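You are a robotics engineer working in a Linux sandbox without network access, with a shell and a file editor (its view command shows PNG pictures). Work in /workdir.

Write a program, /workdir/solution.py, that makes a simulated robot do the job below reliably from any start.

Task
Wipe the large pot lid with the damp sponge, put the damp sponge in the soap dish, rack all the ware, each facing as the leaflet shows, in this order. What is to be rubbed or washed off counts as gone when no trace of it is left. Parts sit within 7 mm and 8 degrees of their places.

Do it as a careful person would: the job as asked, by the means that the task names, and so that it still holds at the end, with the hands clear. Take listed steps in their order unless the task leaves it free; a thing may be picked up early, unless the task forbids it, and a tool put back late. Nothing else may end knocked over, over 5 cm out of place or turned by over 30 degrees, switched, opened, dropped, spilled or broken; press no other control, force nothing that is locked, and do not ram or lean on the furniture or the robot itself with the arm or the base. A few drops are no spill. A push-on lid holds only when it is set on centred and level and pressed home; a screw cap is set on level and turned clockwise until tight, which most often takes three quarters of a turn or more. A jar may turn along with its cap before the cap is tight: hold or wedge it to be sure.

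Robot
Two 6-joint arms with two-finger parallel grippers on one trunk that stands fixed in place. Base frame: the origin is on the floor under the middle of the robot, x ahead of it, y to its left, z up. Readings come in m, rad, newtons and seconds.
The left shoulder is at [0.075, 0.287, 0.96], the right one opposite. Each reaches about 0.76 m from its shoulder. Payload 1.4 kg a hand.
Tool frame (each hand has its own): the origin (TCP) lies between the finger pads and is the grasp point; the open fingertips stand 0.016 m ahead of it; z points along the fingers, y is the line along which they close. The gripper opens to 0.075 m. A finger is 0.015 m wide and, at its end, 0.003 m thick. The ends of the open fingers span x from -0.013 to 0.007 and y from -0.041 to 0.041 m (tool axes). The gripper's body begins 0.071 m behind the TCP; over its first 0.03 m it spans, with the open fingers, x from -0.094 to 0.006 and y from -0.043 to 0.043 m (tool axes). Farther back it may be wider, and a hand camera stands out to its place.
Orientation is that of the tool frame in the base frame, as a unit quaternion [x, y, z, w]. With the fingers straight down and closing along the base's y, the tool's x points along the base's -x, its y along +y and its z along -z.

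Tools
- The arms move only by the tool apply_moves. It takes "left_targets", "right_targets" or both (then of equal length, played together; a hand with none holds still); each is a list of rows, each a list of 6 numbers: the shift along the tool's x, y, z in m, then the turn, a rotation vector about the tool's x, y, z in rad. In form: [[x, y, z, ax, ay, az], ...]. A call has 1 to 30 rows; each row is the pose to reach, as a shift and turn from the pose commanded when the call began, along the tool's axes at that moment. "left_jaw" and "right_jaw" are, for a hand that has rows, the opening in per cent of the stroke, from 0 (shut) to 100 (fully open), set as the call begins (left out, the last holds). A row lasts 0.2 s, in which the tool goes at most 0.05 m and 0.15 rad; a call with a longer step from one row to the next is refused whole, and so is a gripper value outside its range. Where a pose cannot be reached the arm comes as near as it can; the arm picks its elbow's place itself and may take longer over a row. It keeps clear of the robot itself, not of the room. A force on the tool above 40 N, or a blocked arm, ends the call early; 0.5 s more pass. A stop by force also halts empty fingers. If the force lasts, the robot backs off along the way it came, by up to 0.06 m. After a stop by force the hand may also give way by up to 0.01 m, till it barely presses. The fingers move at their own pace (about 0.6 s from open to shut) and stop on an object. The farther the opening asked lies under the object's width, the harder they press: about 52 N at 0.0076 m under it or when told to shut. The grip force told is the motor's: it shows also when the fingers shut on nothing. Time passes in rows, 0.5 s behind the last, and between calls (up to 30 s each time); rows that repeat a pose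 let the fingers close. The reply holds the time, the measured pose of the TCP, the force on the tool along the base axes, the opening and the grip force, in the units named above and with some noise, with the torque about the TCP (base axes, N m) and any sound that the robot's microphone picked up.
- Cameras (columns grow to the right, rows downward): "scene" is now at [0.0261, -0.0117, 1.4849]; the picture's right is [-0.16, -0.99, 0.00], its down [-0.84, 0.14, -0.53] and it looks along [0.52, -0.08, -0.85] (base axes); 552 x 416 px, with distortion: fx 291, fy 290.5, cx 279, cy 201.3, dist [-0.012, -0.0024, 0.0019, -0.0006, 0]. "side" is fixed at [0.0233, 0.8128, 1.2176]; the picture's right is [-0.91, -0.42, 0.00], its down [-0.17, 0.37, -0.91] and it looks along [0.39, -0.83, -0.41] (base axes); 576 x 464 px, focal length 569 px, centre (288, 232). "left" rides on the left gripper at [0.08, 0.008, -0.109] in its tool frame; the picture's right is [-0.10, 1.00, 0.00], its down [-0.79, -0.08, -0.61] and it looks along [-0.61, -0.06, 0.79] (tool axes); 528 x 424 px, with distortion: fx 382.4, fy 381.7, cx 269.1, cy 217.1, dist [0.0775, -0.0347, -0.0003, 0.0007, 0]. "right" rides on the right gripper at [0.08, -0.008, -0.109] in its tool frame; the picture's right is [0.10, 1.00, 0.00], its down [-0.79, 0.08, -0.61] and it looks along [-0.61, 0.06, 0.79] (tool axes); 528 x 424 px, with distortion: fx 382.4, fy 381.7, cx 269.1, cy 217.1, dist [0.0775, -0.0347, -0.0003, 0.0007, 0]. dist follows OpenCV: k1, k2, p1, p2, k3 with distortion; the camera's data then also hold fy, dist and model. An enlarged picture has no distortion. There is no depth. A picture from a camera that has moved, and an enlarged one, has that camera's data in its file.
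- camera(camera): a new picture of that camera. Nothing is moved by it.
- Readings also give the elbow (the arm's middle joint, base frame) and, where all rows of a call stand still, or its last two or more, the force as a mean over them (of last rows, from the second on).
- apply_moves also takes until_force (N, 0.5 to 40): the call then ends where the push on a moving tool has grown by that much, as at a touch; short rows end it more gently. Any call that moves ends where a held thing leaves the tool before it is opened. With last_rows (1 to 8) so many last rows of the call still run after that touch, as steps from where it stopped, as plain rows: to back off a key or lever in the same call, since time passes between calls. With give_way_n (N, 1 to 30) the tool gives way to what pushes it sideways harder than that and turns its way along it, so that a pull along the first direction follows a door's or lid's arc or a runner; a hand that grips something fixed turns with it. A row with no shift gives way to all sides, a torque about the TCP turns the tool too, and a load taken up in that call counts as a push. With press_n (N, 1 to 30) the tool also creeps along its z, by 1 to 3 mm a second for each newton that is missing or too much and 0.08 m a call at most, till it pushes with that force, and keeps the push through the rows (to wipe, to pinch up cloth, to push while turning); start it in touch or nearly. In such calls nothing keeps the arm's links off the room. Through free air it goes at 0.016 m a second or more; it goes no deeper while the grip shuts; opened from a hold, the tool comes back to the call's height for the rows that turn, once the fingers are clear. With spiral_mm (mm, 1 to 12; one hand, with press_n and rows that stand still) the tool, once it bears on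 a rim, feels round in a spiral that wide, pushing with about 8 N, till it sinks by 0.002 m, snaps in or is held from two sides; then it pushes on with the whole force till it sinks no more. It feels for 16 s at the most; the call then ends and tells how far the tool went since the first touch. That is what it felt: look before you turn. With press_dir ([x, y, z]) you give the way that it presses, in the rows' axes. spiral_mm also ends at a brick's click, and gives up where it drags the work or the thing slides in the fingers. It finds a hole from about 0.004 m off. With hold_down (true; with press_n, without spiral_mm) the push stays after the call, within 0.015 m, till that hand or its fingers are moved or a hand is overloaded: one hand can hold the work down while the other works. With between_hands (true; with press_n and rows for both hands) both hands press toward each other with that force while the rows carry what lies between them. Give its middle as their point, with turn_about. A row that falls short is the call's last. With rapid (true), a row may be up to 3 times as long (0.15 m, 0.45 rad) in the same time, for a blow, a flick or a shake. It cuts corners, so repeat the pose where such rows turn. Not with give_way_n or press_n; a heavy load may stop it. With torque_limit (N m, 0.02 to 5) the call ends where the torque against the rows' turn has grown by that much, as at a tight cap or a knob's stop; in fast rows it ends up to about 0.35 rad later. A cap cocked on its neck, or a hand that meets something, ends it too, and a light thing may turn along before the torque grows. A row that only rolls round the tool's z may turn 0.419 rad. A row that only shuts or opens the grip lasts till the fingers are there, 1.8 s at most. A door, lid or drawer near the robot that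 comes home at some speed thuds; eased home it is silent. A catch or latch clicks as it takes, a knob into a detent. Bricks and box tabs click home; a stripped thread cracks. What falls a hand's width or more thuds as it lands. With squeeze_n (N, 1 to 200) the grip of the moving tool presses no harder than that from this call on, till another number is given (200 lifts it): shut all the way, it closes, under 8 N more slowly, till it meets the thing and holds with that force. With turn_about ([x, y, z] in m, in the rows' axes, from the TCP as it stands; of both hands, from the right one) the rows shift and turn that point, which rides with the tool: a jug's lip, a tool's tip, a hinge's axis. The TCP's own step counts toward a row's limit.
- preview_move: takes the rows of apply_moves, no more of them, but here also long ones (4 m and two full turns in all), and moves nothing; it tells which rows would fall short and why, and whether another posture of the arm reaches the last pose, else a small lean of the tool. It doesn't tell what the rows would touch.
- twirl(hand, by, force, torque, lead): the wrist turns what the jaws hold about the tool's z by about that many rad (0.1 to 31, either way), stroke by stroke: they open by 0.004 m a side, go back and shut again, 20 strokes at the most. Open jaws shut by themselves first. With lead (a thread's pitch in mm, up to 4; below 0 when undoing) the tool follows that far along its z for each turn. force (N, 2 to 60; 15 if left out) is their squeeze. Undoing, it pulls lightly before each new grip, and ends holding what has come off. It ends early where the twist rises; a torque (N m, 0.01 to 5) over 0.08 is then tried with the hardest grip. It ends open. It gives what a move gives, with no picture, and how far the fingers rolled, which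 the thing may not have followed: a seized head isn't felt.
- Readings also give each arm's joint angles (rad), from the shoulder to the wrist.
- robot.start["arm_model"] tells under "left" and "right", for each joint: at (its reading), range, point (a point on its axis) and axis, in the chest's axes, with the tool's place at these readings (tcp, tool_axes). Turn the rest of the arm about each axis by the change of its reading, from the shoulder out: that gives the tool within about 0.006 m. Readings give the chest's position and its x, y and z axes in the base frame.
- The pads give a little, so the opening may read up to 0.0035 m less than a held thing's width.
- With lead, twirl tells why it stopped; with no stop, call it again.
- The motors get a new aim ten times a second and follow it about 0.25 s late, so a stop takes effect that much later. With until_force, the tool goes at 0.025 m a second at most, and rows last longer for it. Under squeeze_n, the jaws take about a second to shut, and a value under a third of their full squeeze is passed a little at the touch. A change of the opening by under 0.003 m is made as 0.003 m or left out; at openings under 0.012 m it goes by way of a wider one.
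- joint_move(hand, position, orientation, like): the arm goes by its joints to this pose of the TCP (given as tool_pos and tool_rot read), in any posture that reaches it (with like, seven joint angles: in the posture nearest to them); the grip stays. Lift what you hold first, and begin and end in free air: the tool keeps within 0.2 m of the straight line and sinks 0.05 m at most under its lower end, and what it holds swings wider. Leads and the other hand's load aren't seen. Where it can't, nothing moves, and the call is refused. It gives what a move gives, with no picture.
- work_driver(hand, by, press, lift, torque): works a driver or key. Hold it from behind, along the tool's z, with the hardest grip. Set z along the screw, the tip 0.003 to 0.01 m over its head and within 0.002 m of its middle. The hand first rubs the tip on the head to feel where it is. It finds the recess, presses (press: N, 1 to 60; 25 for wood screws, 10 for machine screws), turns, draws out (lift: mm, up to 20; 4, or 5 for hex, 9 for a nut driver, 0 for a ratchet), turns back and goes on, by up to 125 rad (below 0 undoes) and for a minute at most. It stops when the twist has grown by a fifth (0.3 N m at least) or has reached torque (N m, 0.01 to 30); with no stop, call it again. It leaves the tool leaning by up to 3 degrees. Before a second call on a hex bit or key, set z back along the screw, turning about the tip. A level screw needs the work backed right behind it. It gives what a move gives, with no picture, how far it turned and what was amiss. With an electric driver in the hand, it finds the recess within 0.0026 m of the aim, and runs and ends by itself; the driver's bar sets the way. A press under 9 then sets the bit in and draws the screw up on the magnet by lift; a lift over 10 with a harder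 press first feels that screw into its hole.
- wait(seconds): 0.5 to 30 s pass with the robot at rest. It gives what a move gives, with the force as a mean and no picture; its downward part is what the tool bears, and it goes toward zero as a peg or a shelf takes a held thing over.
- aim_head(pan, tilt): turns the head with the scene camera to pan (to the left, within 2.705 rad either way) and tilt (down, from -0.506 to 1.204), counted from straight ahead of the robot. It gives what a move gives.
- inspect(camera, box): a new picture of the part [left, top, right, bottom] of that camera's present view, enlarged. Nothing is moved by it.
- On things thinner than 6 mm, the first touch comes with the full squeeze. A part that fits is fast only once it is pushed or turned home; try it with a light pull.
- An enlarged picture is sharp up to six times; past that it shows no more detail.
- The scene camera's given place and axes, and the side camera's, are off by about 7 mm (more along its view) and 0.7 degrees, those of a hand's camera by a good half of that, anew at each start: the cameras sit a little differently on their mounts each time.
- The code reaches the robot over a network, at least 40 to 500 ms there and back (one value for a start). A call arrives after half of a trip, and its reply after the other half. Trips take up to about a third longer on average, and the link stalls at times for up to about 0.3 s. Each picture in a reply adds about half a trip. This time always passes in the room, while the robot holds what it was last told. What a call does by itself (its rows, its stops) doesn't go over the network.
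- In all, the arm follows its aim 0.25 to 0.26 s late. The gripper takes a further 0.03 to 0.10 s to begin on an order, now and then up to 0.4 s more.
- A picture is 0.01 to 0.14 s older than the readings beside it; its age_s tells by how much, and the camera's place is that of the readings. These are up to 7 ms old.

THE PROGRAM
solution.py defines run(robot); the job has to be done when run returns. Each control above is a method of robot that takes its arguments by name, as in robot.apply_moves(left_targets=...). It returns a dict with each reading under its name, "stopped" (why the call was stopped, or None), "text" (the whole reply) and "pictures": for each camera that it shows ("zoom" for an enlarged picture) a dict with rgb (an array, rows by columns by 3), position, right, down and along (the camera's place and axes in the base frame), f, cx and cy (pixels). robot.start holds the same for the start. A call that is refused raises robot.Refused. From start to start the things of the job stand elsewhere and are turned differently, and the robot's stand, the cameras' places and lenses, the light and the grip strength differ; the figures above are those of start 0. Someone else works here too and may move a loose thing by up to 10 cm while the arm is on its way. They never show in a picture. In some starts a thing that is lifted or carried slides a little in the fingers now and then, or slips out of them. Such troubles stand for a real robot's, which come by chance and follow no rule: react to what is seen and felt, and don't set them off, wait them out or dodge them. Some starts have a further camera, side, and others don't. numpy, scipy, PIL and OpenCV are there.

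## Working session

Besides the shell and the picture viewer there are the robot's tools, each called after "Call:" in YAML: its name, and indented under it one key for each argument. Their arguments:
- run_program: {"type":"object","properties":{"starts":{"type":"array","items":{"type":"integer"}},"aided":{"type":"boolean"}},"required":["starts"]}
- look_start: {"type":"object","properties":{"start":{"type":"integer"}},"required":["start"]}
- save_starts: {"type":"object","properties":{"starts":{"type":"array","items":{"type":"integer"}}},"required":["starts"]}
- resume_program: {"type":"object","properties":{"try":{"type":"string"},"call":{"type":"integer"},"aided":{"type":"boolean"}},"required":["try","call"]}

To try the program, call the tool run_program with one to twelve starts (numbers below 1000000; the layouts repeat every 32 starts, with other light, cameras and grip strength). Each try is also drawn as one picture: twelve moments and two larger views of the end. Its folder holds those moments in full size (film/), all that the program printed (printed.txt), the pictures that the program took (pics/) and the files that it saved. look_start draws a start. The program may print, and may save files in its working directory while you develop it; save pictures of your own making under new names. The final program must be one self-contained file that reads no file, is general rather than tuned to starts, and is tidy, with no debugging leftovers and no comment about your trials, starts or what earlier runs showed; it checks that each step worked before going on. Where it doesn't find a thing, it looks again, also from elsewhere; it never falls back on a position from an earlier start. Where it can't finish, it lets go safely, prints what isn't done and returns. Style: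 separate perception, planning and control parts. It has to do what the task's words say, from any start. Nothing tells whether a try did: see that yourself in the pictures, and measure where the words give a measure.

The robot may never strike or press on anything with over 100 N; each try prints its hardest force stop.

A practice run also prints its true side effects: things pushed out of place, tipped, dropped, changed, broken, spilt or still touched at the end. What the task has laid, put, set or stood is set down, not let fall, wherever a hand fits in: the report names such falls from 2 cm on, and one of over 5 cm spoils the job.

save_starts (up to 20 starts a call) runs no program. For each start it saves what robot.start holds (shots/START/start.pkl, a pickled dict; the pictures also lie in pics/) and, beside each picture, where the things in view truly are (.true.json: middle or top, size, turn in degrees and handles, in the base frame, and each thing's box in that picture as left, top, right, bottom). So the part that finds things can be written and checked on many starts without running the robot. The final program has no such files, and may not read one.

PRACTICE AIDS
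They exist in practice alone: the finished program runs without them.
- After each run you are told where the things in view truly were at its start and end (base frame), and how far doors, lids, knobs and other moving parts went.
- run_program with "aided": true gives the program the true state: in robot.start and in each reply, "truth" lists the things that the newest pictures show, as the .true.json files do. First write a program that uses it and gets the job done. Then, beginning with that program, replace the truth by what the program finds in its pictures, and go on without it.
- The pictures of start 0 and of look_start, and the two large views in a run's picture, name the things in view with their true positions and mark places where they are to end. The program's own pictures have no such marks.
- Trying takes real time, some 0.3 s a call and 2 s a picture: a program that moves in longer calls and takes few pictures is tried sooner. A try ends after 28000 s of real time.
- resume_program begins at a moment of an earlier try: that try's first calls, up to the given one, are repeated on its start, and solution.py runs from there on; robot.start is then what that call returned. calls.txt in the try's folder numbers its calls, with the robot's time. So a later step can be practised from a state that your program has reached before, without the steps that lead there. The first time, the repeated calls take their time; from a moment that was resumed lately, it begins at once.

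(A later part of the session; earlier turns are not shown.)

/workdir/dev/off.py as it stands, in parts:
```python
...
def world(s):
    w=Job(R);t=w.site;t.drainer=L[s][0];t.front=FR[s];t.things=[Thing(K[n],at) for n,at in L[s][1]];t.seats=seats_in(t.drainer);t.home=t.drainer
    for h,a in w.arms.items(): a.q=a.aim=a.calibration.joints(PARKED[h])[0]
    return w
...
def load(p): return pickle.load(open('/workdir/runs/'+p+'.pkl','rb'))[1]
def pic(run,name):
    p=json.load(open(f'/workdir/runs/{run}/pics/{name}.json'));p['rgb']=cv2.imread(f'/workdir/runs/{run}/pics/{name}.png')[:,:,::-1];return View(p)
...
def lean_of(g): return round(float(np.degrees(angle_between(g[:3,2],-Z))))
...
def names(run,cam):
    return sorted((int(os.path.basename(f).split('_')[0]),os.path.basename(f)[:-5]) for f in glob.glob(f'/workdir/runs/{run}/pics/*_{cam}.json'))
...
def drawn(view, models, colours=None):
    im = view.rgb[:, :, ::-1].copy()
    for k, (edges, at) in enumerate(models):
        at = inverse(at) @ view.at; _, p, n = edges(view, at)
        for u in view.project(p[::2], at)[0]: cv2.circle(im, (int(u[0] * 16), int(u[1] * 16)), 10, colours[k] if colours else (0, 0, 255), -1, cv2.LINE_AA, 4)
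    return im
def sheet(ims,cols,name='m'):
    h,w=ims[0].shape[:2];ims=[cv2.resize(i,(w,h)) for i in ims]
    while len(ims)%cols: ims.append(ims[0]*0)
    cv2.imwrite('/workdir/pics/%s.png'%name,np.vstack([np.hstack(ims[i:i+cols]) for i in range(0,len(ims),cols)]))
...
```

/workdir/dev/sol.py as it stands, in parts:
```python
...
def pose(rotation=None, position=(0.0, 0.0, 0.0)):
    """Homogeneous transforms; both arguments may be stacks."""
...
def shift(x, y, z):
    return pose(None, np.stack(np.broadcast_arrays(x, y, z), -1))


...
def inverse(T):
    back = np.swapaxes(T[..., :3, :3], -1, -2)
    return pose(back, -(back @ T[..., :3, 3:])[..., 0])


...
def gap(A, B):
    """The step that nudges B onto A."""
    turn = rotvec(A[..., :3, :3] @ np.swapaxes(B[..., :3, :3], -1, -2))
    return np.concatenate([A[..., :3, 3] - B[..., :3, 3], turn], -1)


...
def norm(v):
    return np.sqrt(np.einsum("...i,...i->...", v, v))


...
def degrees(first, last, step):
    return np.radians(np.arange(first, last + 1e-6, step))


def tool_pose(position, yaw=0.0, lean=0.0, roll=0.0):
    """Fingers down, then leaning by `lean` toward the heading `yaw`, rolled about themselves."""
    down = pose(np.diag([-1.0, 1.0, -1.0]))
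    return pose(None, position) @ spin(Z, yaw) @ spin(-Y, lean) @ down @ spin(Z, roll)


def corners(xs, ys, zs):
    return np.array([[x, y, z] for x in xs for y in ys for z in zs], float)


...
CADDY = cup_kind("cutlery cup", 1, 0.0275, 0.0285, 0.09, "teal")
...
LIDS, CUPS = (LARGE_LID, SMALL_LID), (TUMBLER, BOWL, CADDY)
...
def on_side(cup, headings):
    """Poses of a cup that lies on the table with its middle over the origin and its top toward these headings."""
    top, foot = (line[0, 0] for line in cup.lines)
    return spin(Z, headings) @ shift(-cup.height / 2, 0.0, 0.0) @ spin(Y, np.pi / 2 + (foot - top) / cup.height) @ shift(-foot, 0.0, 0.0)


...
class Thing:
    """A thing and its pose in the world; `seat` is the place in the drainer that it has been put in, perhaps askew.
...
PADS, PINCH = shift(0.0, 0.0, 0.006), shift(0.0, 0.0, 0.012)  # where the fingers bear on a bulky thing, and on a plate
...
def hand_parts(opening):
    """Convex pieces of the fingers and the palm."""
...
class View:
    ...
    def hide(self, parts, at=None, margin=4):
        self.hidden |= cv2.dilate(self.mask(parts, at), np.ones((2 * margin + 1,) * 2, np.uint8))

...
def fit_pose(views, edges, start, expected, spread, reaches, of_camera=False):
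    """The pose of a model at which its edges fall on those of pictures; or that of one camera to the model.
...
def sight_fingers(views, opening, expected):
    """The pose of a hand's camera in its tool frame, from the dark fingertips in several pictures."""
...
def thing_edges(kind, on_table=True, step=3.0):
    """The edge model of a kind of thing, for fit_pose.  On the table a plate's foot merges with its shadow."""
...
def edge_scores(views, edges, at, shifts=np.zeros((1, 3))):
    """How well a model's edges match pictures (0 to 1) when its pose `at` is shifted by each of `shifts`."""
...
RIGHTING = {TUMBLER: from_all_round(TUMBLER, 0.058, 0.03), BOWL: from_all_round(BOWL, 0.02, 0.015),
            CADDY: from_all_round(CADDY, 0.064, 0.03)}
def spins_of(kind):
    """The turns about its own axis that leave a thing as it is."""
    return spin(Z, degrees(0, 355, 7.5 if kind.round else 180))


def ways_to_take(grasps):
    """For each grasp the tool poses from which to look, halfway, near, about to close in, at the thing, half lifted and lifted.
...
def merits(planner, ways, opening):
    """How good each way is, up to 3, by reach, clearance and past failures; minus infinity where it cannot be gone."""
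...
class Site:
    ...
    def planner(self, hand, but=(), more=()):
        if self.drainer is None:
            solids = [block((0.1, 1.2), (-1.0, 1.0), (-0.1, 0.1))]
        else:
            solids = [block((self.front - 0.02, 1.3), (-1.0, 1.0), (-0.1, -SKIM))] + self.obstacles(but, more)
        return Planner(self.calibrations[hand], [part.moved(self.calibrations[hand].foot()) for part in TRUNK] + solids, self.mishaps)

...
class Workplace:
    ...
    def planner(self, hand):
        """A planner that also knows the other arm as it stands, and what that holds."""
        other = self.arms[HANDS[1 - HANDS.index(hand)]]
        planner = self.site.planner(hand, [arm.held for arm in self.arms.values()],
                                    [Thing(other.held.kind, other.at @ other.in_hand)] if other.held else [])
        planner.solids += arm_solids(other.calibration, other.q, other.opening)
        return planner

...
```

View /workdir/pics/m.png

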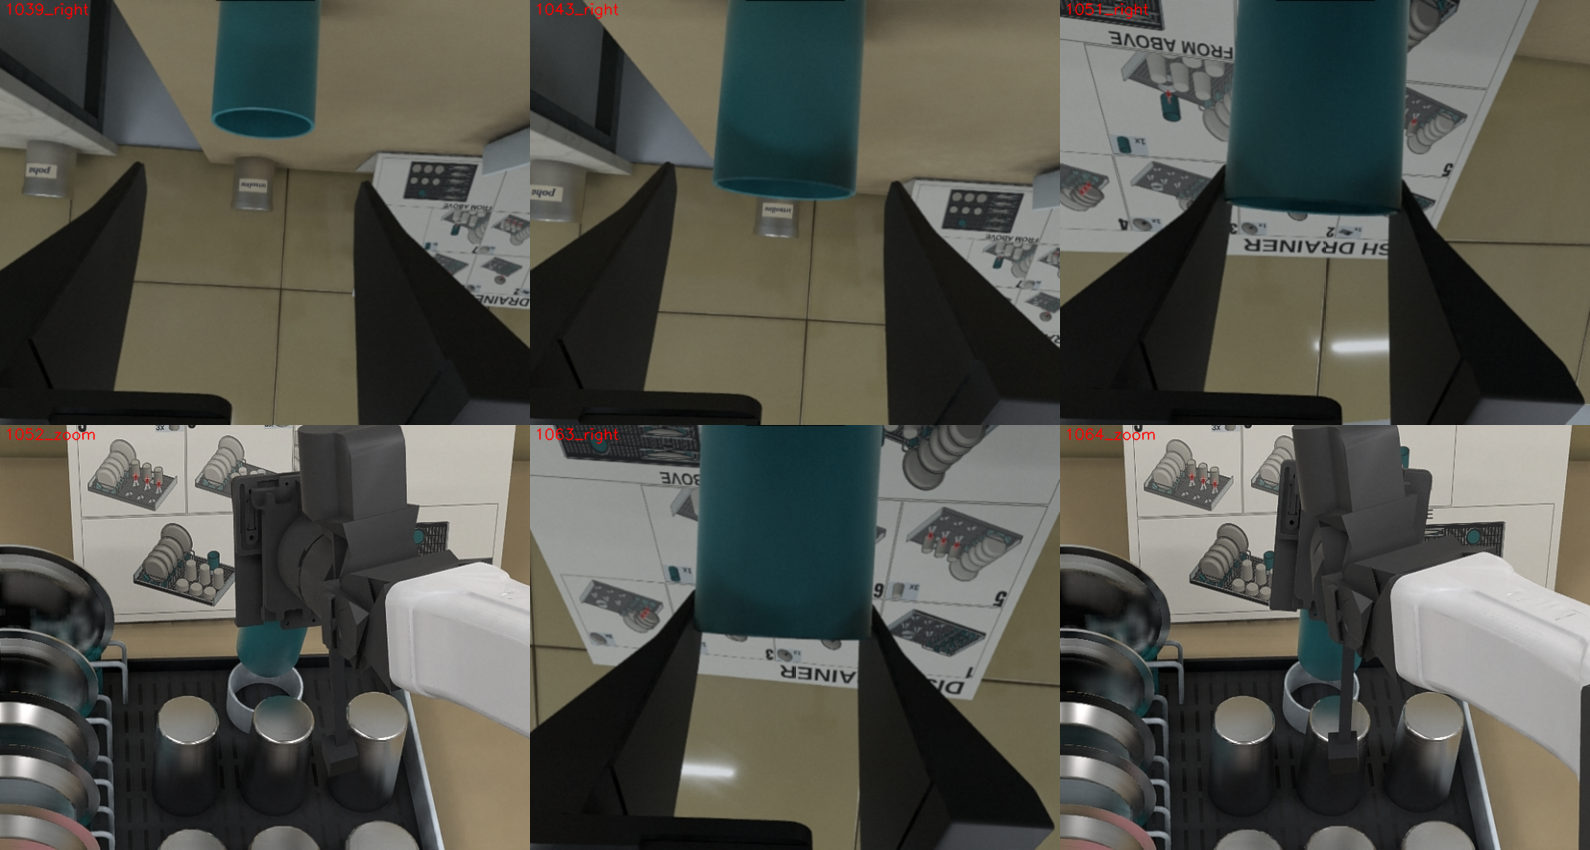

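```bash
cd /workdir && sed -n 1,332p src/20_camera.py | grep -n "def \|^class" ; sed -n '/^class View/,/^def /p' src/20_camera.py; sed -n '/^def sight_fingers/,/^def /p' src/20_camera.py; sed -n '/^def fit_pose/,/^def /p' src/20_camera.py; sed -n '/^class Calibration/,$p' src/40_kinematics.py
```

```text
5:def lens_matrix(focal, centre):
9:class View:
12:    def __init__(self, picture):
27:    def seen_from(self, frame):
33:    def project(self, points, at=None):
39:    def on_level(self, pixels, z):
45:    def mask(self, parts, at=None):
55:    def hide(self, parts, at=None, margin=4):
58:    def without(self, parts, margin=4):
66:    def shows(self, parts):
71:    def inside(self, pixels, border=6):
75:    def sample(image, pixels):
82:    def grain(self):
90:    def looked_up(self, mask, pixels):
95:def zoom_boxes(view, points, zoom):
112:def overhead_view(views, points, grain=0.001):
130:def along_loops(view, loops, at, step):
146:def outline(view, parts, at, step=3.0):
159:def strongest_edges(view, image, pixels, normals, reach, least):
176:def normal_slopes(view, points, normals, at):
184:class Fit:
192:def edge_matches(view, edges, at, reach):
202:def fit_pose(views, edges, start, expected, spread, reaches, of_camera=False):
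211:    def camera(view):
214:    def linearised(view, _, points, normals, aims):
236:def drainer_edges(view, at):
243:def drainer_guesses(view, at, reach, rolls, count):
245:    def band(image):
261:def sight_drainer(view, expected, search):
263:    def best_from(starts):
271:def sight_fingers(views, opening, expected):
273:    def edges(view, at):
287:def sight_drainer_from_above(view, expected, load):
289:    def edges(_, camera):
292:    def fitted(at):
304:def locate_drainer(view):
class View:
    """An undistorted picture, with the pose of its camera (x right, y down, z ahead)."""

    def __init__(self, picture):
        self.focal = np.array([picture["f"], picture.get("fy", picture["f"])], float)
        self.centre = np.array([picture["cx"], picture["cy"]], float) - 0.5
        self.rgb = np.ascontiguousarray(picture["rgb"])
        self.height, self.width = self.rgb.shape[:2]
        seen = np.full((self.height, self.width), 255, np.uint8)
        if "dist" in picture:
            lens = lens_matrix(self.focal, self.centre)
            self.rgb, seen = (cv2.undistort(im, lens, np.array(picture["dist"], float)) for im in (self.rgb, seen))
        self.hidden = cv2.dilate((seen < 255).astype(np.uint8), np.ones((7, 7), np.uint8))
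        axes = Rotation.from_matrix(np.array([picture["right"], picture["down"], picture["along"]]).T)
        self.told = pose(axes.as_matrix(), picture["position"])
        self.at = self.told
        self.smooth = cv2.GaussianBlur(self.rgb.astype(np.float32), (0, 0), 0.7)

    def seen_from(self, frame):
        """The same picture with its camera's pose given in another frame."""
        view = copy(self)
        view.at = inverse(frame) @ self.at
        return view

    def project(self, points, at=None):
        """Pixels and depths of points, seen from the camera pose `at`."""
        at = self.at if at is None else at
        local = (np.asarray(points) - at[:3, 3]) @ at[:3, :3]
        return local[..., :2] / np.maximum(local[..., 2:], 1e-3) * self.focal + self.centre, local[..., 2]

    def on_level(self, pixels, z):
        """Where the rays of these pixels meet the level z."""
        flat = (np.asarray(pixels, float) - self.centre) / self.focal
        rays = np.concatenate([flat, np.ones_like(flat[..., :1])], -1) @ self.at[:3, :3].T
        return self.at[:3, 3] + rays * (z - self.at[2, 3]) / rays[..., 2:]

    def mask(self, parts, at=None):
        """The pixels that convex parts cover."""
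        out = np.zeros((self.height, self.width), np.uint8)
        for part in parts:
            pixels, depth = self.project(part, at)
            if (depth > 0.02).sum() > 2:
                hull = cv2.convexHull(np.clip(pixels[depth > 0.02], -2e4, 2e4).astype(np.float32))
                cv2.fillConvexPoly(out, np.round(hull * 16).astype(np.int32), 1, cv2.LINE_8, 4)
        return out

    def hide(self, parts, at=None, margin=4):
        self.hidden |= cv2.dilate(self.mask(parts, at), np.ones((2 * margin + 1,) * 2, np.uint8))

    def without(self, parts, margin=4):
        """The same picture with these parts masked out."""
        view = copy(self)
        view.hidden = self.hidden.copy()
        vars(view).pop("grain", None)
        view.hide(parts, margin=margin)
        return view

    def shows(self, parts):
        """The share of these parts' corners that lie in the open picture."""
        pixels = self.project(np.vstack(parts))[0]
        return (self.inside(pixels) & ~self.looked_up(self.hidden, pixels)).mean()

    def inside(self, pixels, border=6):
        return ((pixels > border) & (pixels < [self.width - 1 - border, self.height - 1 - border])).all(-1)

    @staticmethod
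    def sample(image, pixels):
        pixels = np.atleast_2d(pixels).astype(np.float32)
        grid = pixels if pixels.ndim == 3 else pixels[None]
        values = cv2.remap(image, grid[..., 0], grid[..., 1], cv2.INTER_LINEAR, borderMode=cv2.BORDER_REPLICATE)
        return values if pixels.ndim == 3 else values[0]

    @cached_property
    def grain(self):
        """The direction of the edge at each pixel, as (cos, sin) of twice its angle; short where it is faint."""
        tone = np.log(self.smooth + 15)
        dx, dy = cv2.Sobel(tone, -1, 1, 0, scale=0.125), cv2.Sobel(tone, -1, 0, 1, scale=0.125)
        xx, xy, yy = (dx * dx).sum(2), (dx * dy).sum(2), (dy * dy).sum(2)
        grain = np.dstack([xx - yy, 2 * xy]) / (xx + yy + 0.02 ** 2)[..., None]
        return cv2.GaussianBlur(grain, (0, 0), 1.0) * (self.hidden == 0)[..., None]

    def looked_up(self, mask, pixels):
        index = np.clip(np.round(pixels).astype(int), 0, [self.width - 1, self.height - 1])
        return mask[index[..., 1], index[..., 0]] > 0


def zoom_boxes(view, points, zoom):
def sight_fingers(views, opening, expected):
    """The pose of a hand's camera in its tool frame, from the dark fingertips in several pictures."""
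    def edges(view, at):
        points, normals = outline(view, fingertip_parts(opening), at, 2.0)
        keep = points[:, 2] > -0.0155
        return 255 - view.smooth.max(2), points[keep], normals[keep]

    brightest = views[0].without([])
    brightest.smooth, brightest.hidden[:], brightest.at = np.max([view.smooth for view in views], axis=0), 0, expected
    steps = np.arange(-0.016, 0.016, 0.0006)
    shifts = corners(steps, steps, np.arange(-0.027, 0.027, 0.0015)) @ expected[:3, :3].T
    start = pose(None, -shifts[edge_scores([brightest], edges, np.eye(4), shifts).argmax()]) @ expected
    fit = fit_pose([brightest], edges, start, expected, (0.005, 0.008), (5, 3, 2, 2, 2), True)
    return fit if fit.share > 0.7 else None


def sight_drainer_from_above(view, expected, load):
def fit_pose(views, edges, start, expected, spread, reaches, of_camera=False):
    """The pose of a model at which its edges fall on those of pictures; or that of one camera to the model.

    edges(view, at) gives the image to search, the model's edge points and their normals.
    spread tells how far the pose may well lie from `expected` (three shifts, three turns).
    A model may look half a pixel fatter or thinner than it is, so its size tells little about its distance.
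    """
    prior, fitted = np.diag(np.repeat(spread, 6 // len(spread)) ** -2.0), start

    def camera(view):
        return fitted if of_camera else inverse(fitted) @ view.at

    def linearised(view, _, points, normals, aims):
        slopes = normal_slopes(view, points, normals, camera(view))
        rows = (np.c_[-slopes, np.cross(slopes, points - fitted[:3, 3])] if of_camera
                else np.c_[slopes @ fitted[:3, :3].T, np.cross(points, slopes) @ fitted[:3, :3].T])
        misses = ((aims - view.project(points, camera(view))[0]) * normals).sum(1)
        weights = 0.3 / (1 + (misses / (0.3 * reach)) ** 2)
        fatness = 0.0 if of_camera else weights @ rows / (weights.sum() + 0.5 ** -2)
        return rows, weights[:, None] * (rows - fatness), misses

    for reach in reaches:
        matches = [(view, *edge_matches(view, edges, camera(view), reach)) for view in views]
        sought = sum(match[1] for match in matches)
        if sought < 20:
            return Fit(start, np.zeros((6, 6)), 0.0, 0)
        for _ in range(3):
            rows, weighted, misses = (np.concatenate(column) for column in zip(*(linearised(*match) for match in matches)))
            information = weighted.T @ rows
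            fitted = nudged(fitted, np.linalg.solve(information + prior, weighted.T @ misses - prior @ gap(fitted, expected)))
    agree = int((np.abs(misses) < 0.5 * reaches[-1]).sum())
    return Fit(fitted, information, agree / sought, agree)


def drainer_edges(view, at):
class Calibration:
    """Where an arm truly is for given joint readings, learnt from what its camera sights.

    Unknowns: the pose of the arm's foot, joint offsets, joint sag and the camera's mount.
    """

    SPREAD = np.r_[[0.01] * 3, [0.02] * 3, [0.03] * 6, 1e-6, 0.001, 0.002, 0.006, 0.02, 1e-6, [0.005] * 3, [0.008] * 3]
    USUAL = np.r_[np.zeros(12), 0.0, 0.0005, 0.001, 0.006, 0.02, 0.0, np.zeros(6)]
    PLAY = np.diag([0.0008] * 3 + [0.003] * 3) ** 2

    def __init__(self, hand, base, mount):
        self.hand, self.base, self.nominal_mount = hand, base, mount
        self.values = self.USUAL.copy()
        self.sightings, self.mount_fit = [], None

    def foot(self, values=None):
        """The transform from the base frame to the world, as this arm stands in it."""
        values = self.values if values is None else values
        root = pose(None, arm_root(self.hand))
        return self.base @ nudged(root, values[:6]) @ inverse(root)

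    def mount(self, values=None):
        return nudged(self.nominal_mount, (self.values if values is None else values)[18:])

    def true_joints(self, q, values=None):
        values = self.values if values is None else values
        return q + values[6:12] + values[12:18] * gravity_loads(q)

    def tool(self, q, values=None):
        """The tool's pose in the world for joint readings."""
        return self.foot(values) @ forward(self.hand, self.true_joints(np.asarray(q, float), values))

    def joints(self, T):
        """Joint readings for tool poses in the world, and the reach to spare (m)."""
        true, spare = backward(self.hand, inverse(self.foot()) @ T)
        q = 2 * true - self.true_joints(true)
        return q + true - self.true_joints(q), spare

    def add(self, q, fit, drainer):
        """Learn from the camera's pose as fitted in the drainer's frame."""
        turn = np.kron(np.eye(2), drainer[:3, :3])
        covariance = turn @ np.linalg.inv(fit.information + np.eye(6)) @ turn.T + self.PLAY
        self.sightings.append((q, drainer @ fit.at, np.linalg.cholesky(np.linalg.inv(covariance)).T))
        self.solve()

    def residuals(self, values):
        """Weighted misses: six for each sighting, then those of the mount and of the usual values."""
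        out = []
        if self.sightings:
            q, seen, weights = (np.array(column) for column in zip(*self.sightings))
            out.append((weights @ gap(self.tool(q, values) @ self.mount(values), seen)[..., None]).ravel())
        if self.mount_fit:
            covariance = np.linalg.inv(self.mount_fit.information + np.eye(6)) + np.diag([0.0003] * 3 + [0.001] * 3) ** 2
            out.append(np.linalg.cholesky(np.linalg.inv(covariance)).T @ gap(self.mount(values), self.mount_fit.at))
        return np.concatenate(out + [(values - self.USUAL) / self.SPREAD])

    def solve(self):
        """Least squares in which sightings that disagree with the rest count less."""
        count = 6 * len(self.sightings)
        for round_ in range(4):
            now = self.residuals(self.values)
            slopes = np.array([self.residuals(self.values + step) - now for step in np.diag(self.SPREAD * 1e-3)]).T * 1e3
            trust = np.ones(len(now))
            if round_:
                trust[:count] = np.repeat(1 / np.maximum(norm(now[:count].reshape(-1, 6)) / 4, 1), 6)
            self.values = self.values - np.linalg.lstsq(slopes * trust[:, None], now * trust, rcond=None)[0] * self.SPREAD
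```

```bash
cd /workdir/dev && export OMP_NUM_THREADS=1 && cat > t2.py <<'E'
from off import *
run='056_start175';w=world(15);c=w.arms['right'].calibration
ns=[n for k,n in names(run,'right') if k>0]
vs=[pic(run,n) for n in ns[:5]]
mf=sight_fingers(vs,0.0751,c.nominal_mount);M=mf.at;print('mount',gap(M,c.nominal_mount)*1000,mf.share)
ims=[]
for n in ['1039_right','1043_right','1051_right','1063_right','1075_right','1088_right']:
    v=pic(run,n);T=v.told@inverse(c.nominal_mount);print(n,T[:3,3],'lean',lean_of(T),'x',T[:3,0])
    op=0.075 if n<'1050' else 0.054
    v.hide(hand_parts(op),M,4);v.at=M
    if n<'1050': continue
    edges=thing_edges(CADDY,False);res=[]
    for lean in range(10,100,2):
        at=inverse(tool_pose(0.072*Z,0.0,np.radians(lean))@inverse(PADS))
        st=np.arange(-0.03,0.03,0.001);sh=corners(st,(0.,),st);s=edge_scores([v],edges,at,sh)
        res.append((s.max(),lean,sh[s.argmax()],pose(None,sh[s.argmax()])@at))
    res.sort(key=lambda r:-r[0])
    for r in res[:4]: print('   %.2f'%r[0],r[1],r[2]*1000,'pads in cup',(inverse(r[3])@PADS)[:3,3]*1000)
    at=fit_pose([v],edges,res[0][3],res[0][3],(0.01,0.002,0.01,0.02,0.1,0.01),(4,3,2,2)).at
    print('   fitted',edge_scores([v],edges,at),lean_of(inverse(at)),(inverse(at)@PADS)[:3,3]*1000)
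    ims.append(drawn(v,[(edges,at)]))
sheet(ims,2)
E
python3 t2.py
```

```text
mount [-5.1   5.41 11.26 -3.44 -1.6   0.13] 0.9861111111111112
1039_right [ 0.34 -0.55  0.89] lean 49 x [-0.66 -0.06 -0.75]
1043_right [ 0.4  -0.55  0.84] lean 49 x [-0.66 -0.06 -0.75]
1051_right [ 0.69 -0.1   0.91] lean 65 x [-0.42 -0.1  -0.9 ]
   0.85 48 [-1.  0.  2.] pads in cup [-2.16  0.   72.6 ]
   0.84 50 [-1.  0.  3.] pads in cup [-2.94  0.   73.16]
   0.81 54 [-2.  0.  7.] pads in cup [-6.84  0.   74.5 ]
   0.81 46 [-1.  0.  1.] pads in cup [-1.41  0.   71.98]
   fitted [0.8] 50 [ 2.09  0.01 73.57]
1063_right [ 0.69 -0.1   0.91] lean 65 x [-0.43  0.03 -0.9 ]
   0.85 48 [0. 0. 1.] pads in cup [-0.74  0.   72.67]
   0.84 46 [0. 0. 0.] pads in cup [-0.  0. 72.]
   0.84 50 [1. 0. 1.] pads in cup [-0.12  0.   73.41]
   0.82 54 [0. 0. 5.] pads in cup [-4.05  0.   74.94]
   fitted [0.9] 46 [ 4.5   0.8  71.89]
1075_right [ 0.69 -0.1   0.91] lean 65 x [-0.41 -0.09 -0.91]
   0.76 48 [0. 0. 0.] pads in cup [-0.  0. 72.]
   0.75 46 [ 0.  0. -1.] pads in cup [ 0.72  0.   71.31]
   0.75 50 [0. 0. 1.] pads in cup [-0.77  0.   72.64]
   0.73 54 [-1.  0.  5.] pads in cup [-4.63  0.   74.13]
   fitted [0.74] 50 [ 1.29 -0.42 73.29]
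1088_right [ 0.69 -0.09  0.91] lean 68 x [-0.37  0.02 -0.93]
   0.68 52 [4. 0. 4.] pads in cup [-0.69  0.   77.61]
   0.68 48 [4. 0. 1.] pads in cup [ 1.93  0.   75.64]
   0.68 50 [3. 0. 4.] pads in cup [-1.14  0.   76.87]
   0.66 54 [4. 0. 5.] pads in cup [-1.69  0.   78.17]
   fitted [0.71] 53 [ 0.62 -0.3  78.52]
```

View /workdir/pics/m.png

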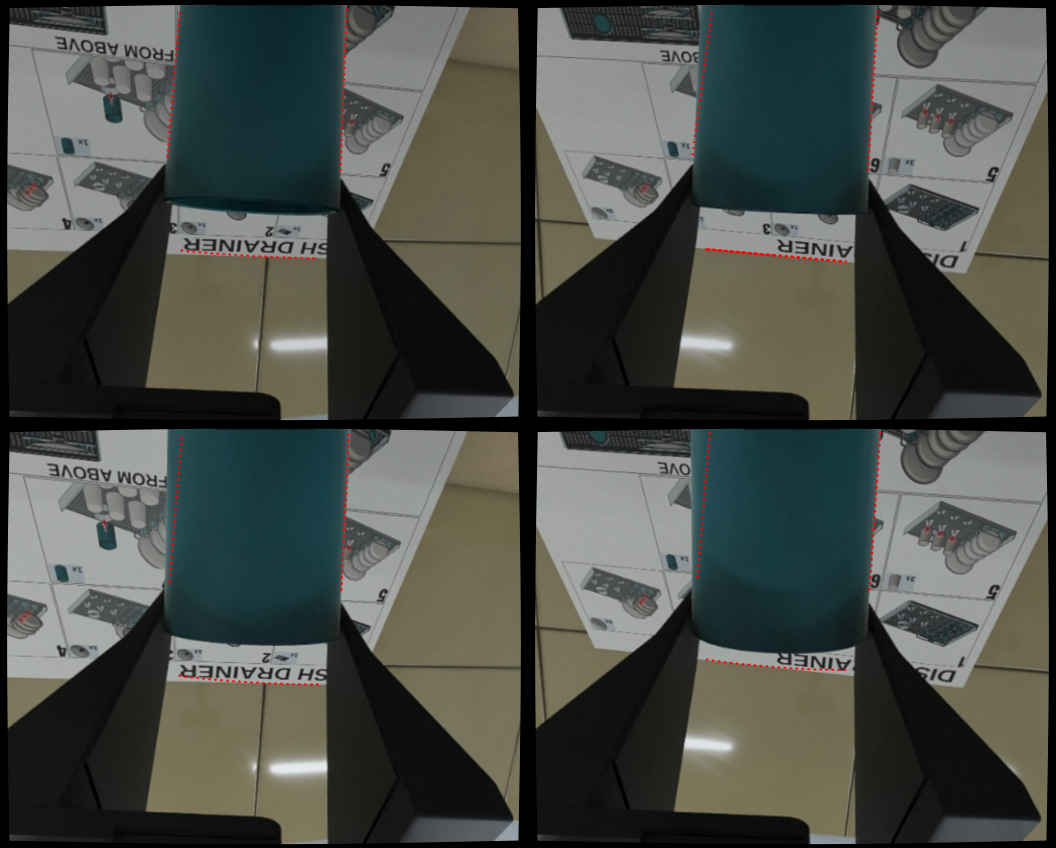

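```bash
cd /workdir/dev && export OMP_NUM_THREADS=1 && cat > t3.py <<'E'
from off import *
import re
for kind in ('cutlerycup','tumbler','bowl','largelid','smalllid','plate'):
    out=[]
    for f in sorted(glob.glob(f'../runs/0[345]*/d*_held{kind}.pkl')):
        d=pickle.load(open(f,'rb'))
        a,b=(inverse(d['at'])@PADS)[:3,3],(inverse(d['guess'])@PADS)[:3,3]
        out.append((norm(a-b)*1000,np.degrees(norm(gap(d['at'],d['guess'])[3:])),d['score'],f[8:-4],(a-b)*1000))
    out.sort(key=lambda o:-o[0]);print(kind,len(out))
    for o in out[:7]: print('   %.1f mm %.0f deg %.2f'%o[:3],o[3],o[4])
E
python3 t3.py
```

```text
cutlerycup 131
   9.5 mm 3 deg 0.87 045_start122/d109_heldcutlerycup [ 7.33 -0.3  -6.02]
   9.1 mm 6 deg 0.87 054_start181/d108_heldcutlerycup [8.21 1.07 3.72]
   8.5 mm 3 deg 0.85 054_start181/d123_heldcutlerycup [-2.16  0.02 -8.27]
   8.3 mm 8 deg 0.67 045_start122/d122_heldcutlerycup [8.25 0.21 0.22]
   8.2 mm 2 deg 0.84 054_start181/d142_heldcutlerycup [-2.69  0.89 -7.71]
   7.5 mm 6 deg 0.82 054_start181/d129_heldcutlerycup [ 0.34  0.18 -7.5 ]
   6.0 mm 0 deg 0.85 040_start48/d108_heldcutlerycup [-1.75  0.15 -5.7 ]
tumbler 316
   20.5 mm 1 deg 0.53 042_start86/d058_heldtumbler [ 0.36  0.88 20.46]
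   18.8 mm 2 deg 0.59 040_start48/d041_heldtumbler [-13.56   0.13 -13.09]
   16.9 mm 6 deg 0.52 041_start67/d049_heldtumbler [ 0.74 -0.27 16.91]
   16.6 mm 2 deg 0.34 040_start48/d039_heldtumbler [-11.75   0.58 -11.68]
   13.7 mm 7 deg 0.12 040_start48/d037_heldtumbler [-12.53  -0.11  -5.51]
   11.5 mm 8 deg 0.62 049_start18/d114_heldtumbler [-8.81 -7.04  2.45]
   8.7 mm 3 deg 0.56 039_start44/d041_heldtumbler [-7.47  0.47  4.45]
bowl 324
   14.9 mm 9 deg 0.35 035_start15/d107_heldbowl [-0.44 -4.28 14.22]
   12.7 mm 10 deg 0.69 035_start13/d057_heldbowl [1.67 8.5  9.3 ]
   10.4 mm 12 deg 0.21 035_start15/d105_heldbowl [0.35 4.   9.63]
   8.5 mm 7 deg 0.77 039_start54/d060_heldbowl [-4.14 -5.89  4.51]
   8.1 mm 1 deg 0.77 039_start38/d089_heldbowl [ 6.16  5.15 -1.09]
   8.0 mm 0 deg 0.73 053_start150/d072_heldbowl [ 0.79 -7.44 -2.76]
   7.8 mm 3 deg 0.85 050_start50/d055_heldbowl [-0.85  2.34  7.4 ]
largelid 213
   16.8 mm 3 deg 0.21 050_start50/d140_heldlargelid [-9.04 -7.12 12.29]
   13.8 mm 23 deg 0.34 050_start50/d128_heldlargelid [-9.42 -9.87 -2.09]
   11.8 mm 6 deg 0.17 050_start50/d094_heldlargelid [-6.44 -6.29  7.58]
   7.9 mm 7 deg 0.68 049_start82/d208_heldlargelid [-7.65 -1.24 -1.32]
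   7.2 mm 22 deg 0.70 050_start50/d103_heldlargelid [1.34 1.7  6.85]
   6.3 mm 1 deg 0.64 039_start47/d006_heldlargelid [-0.52  1.33  6.18]
   6.1 mm 4 deg 0.70 039_start62/d004_heldlargelid [-0.96  5.98 -0.95]
smalllid 166
   6.5 mm 5 deg 0.43 051_start50/d101_heldsmalllid [-4.76  2.74 -3.41]
   5.9 mm 3 deg 0.67 052_start146/d121_heldsmalllid [3.21 3.88 3.17]
   5.3 mm 1 deg 0.59 052_start143/d059_heldsmalllid [-4.79 -0.03 -2.26]
   5.3 mm 1 deg 0.73 035_start24/d013_heldsmalllid [-2.5   3.84 -2.6 ]
   5.3 mm 0 deg 0.11 050_start18/d115_heldsmalllid [ 3.05  3.93 -1.71]
   4.8 mm 3 deg 0.30 050_start18/d104_heldsmalllid [2.87 3.43 1.69]
   4.7 mm 0 deg 0.65 053_start157/d074_heldsmalllid [-4.4  -0.25 -1.53]
plate 499
   12.5 mm 13 deg 0.75 035_start23/d063_heldplate [ 7.44  9.92 -1.2 ]
   12.2 mm 2 deg 0.52 053_start150/d046_heldplate [ 3.29 11.18 -3.48]
   11.9 mm 13 deg 0.74 035_start19/d071_heldplate [11.38  3.43 -0.75]
   10.7 mm 4 deg 0.68 051_start21/d086_heldplate [10.1   2.87 -2.26]
   10.1 mm 1 deg 0.67 053_start152/d070_heldplate [ 9.42 -2.33 -2.81]
   9.6 mm 4 deg 0.56 052_start141/d044_heldplate [ 8.62 -4.07 -1.04]
   9.6 mm 15 deg 0.70 035_start12/d090_heldplate [ 0.53 -9.53 -0.51]
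```

```bash
cd /workdir/dev && export OMP_NUM_THREADS=1 && cat > t4.py <<'E'
from off import *
w=world(17);site=w.site;print(site.drainer[:3,3],site.front)
site.things=[Thing(s.kind,s.rest,s) for s in site.seats[:5]]
for kind in CUPS:
    print(kind)
    h=RIGHTING[kind];g=spins_of(kind)[:,None]@h.grasps
    for x in np.arange(0.75,0.24,-0.05):
        row=[]
        for y in np.arange(-0.4,-0.76,-0.1):
            cnt=np.zeros(4,int)
            for hd in range(0,360,30):
                cup=Thing(kind,shift(x,y,0.)@on_side(kind,np.radians(hd)));pl=site.planner('right')
                tilt=np.abs((cup.at@spins_of(kind))[:,2,1]);sel=tilt<0.75
                m=merits(pl,ways_to_take(cup.at@g[sel]),h.jaw).max(1)
                cnt+=[m[tilt[sel]<t].max()>0.5 for t in (0.2,0.4,0.55,0.75)]
            row.append('%2d %2d %2d %2d'%tuple(cnt))
        print('%.2f'%x,' | '.join(row),flush=True)
E
time python3 t4.py
```

```text
[ 0.62 -0.04  0.  ] 0.30555388684425766
tumbler
0.75  4  6  6  6 |  4  5  8  8 |  0  0  0  0 |  0  0  0  0
0.70  6  9 12 12 |  8  8  9  9 |  4  6  8  8 |  0  0  0  0
0.65  8 12 12 12 |  8 12 12 12 |  6 10 10 10 |  2  6  7  7
0.60 12 12 12 12 | 10 12 12 12 | 10 12 12 12 |  6  8 10 10
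0.55 12 12 12 12 | 12 12 12 12 | 10 12 12 12 |  8 10 12 12
0.50 12 12 12 12 | 12 12 12 12 | 12 12 12 12 |  8 12 12 12
0.45 12 12 12 12 | 12 12 12 12 | 12 12 12 12 | 12 12 12 12
0.40 12 12 12 12 | 12 12 12 12 | 12 12 12 12 | 12 12 12 12
0.35 12 12 12 12 | 12 12 12 12 | 12 12 12 12 | 12 12 12 12
0.30 12 12 12 12 | 12 12 12 12 | 12 12 12 12 | 12 12 12 12
0.25 12 12 12 12 | 12 12 12 12 | 12 12 12 12 | 12 12 12 12
bowl
0.75  3  6  7  8 |  2  3  4  8 |  0  0  0  0 |  0  0  0  0
0.70  6  9 12 12 |  6  8  9 12 |  2  4  6  9 |  0  0  0  0
0.65  8 12 12 12 |  8 12 12 12 |  6 10 10 12 |  1  3  6  8
0.60 12 12 12 12 | 10 12 12 12 | 10 12 12 12 |  6  9 10 12
0.55 12 12 12 12 | 12 12 12 12 | 10 12 12 12 |  8 10 12 12
0.50 12 12 12 12 | 12 12 12 12 | 12 12 12 12 |  8 12 12 12
0.45 12 12 12 12 | 12 12 12 12 | 12 12 12 12 | 12 12 12 12
0.40 12 12 12 12 | 12 12 12 12 | 12 12 12 12 | 12 12 12 12
0.35 12 12 12 12 | 12 12 12 12 | 12 12 12 12 | 12 12 12 12
0.30 12 12 12 12 | 12 12 12 12 | 12 12 12 12 | 12 12 12 12
0.25 12 12 12 12 | 12 12 12 12 | 12 12 12 12 | 12 12 12 12
cutlery cup
0.75  6  6  7  7 |  4  6  6  6 |  0  0  0  0 |  0  0  0  0
0.70  6 10 12 12 |  8  8 10 10 |  6  6  7  7 |  0  0  0  0
0.65  8 12 12 12 |  8 12 12 12 |  6 10 10 10 |  6  6  7  7
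0.60 12 12 12 12 | 10 12 12 12 | 10 12 12 12 |  6  8 10 10
0.55 12 12 12 12 | 12 12 12 12 | 10 12 12 12 |  8 10 12 12
0.50 12 12 12 12 | 12 12 12 12 | 12 12 12 12 |  8 12 12 12
0.45 12 12 12 12 | 12 12 12 12 | 12 12 12 12 | 12 12 12 12
0.40 12 12 12 12 | 12 12 12 12 | 12 12 12 12 | 12 12 12 12
0.35 12 12 12 12 | 12 12 12 12 | 12 12 12 12 | 12 12 12 12
0.30 12 12 12 12 | 12 12 12 12 | 12 12 12 12 | 12 12 12 12
0.25 12 12 12 12 | 12 12 12 12 | 12 12 12 12 | 12 12 12 12
real	0m33.726s
user	0m29.923s
sys	0m3.804s
```

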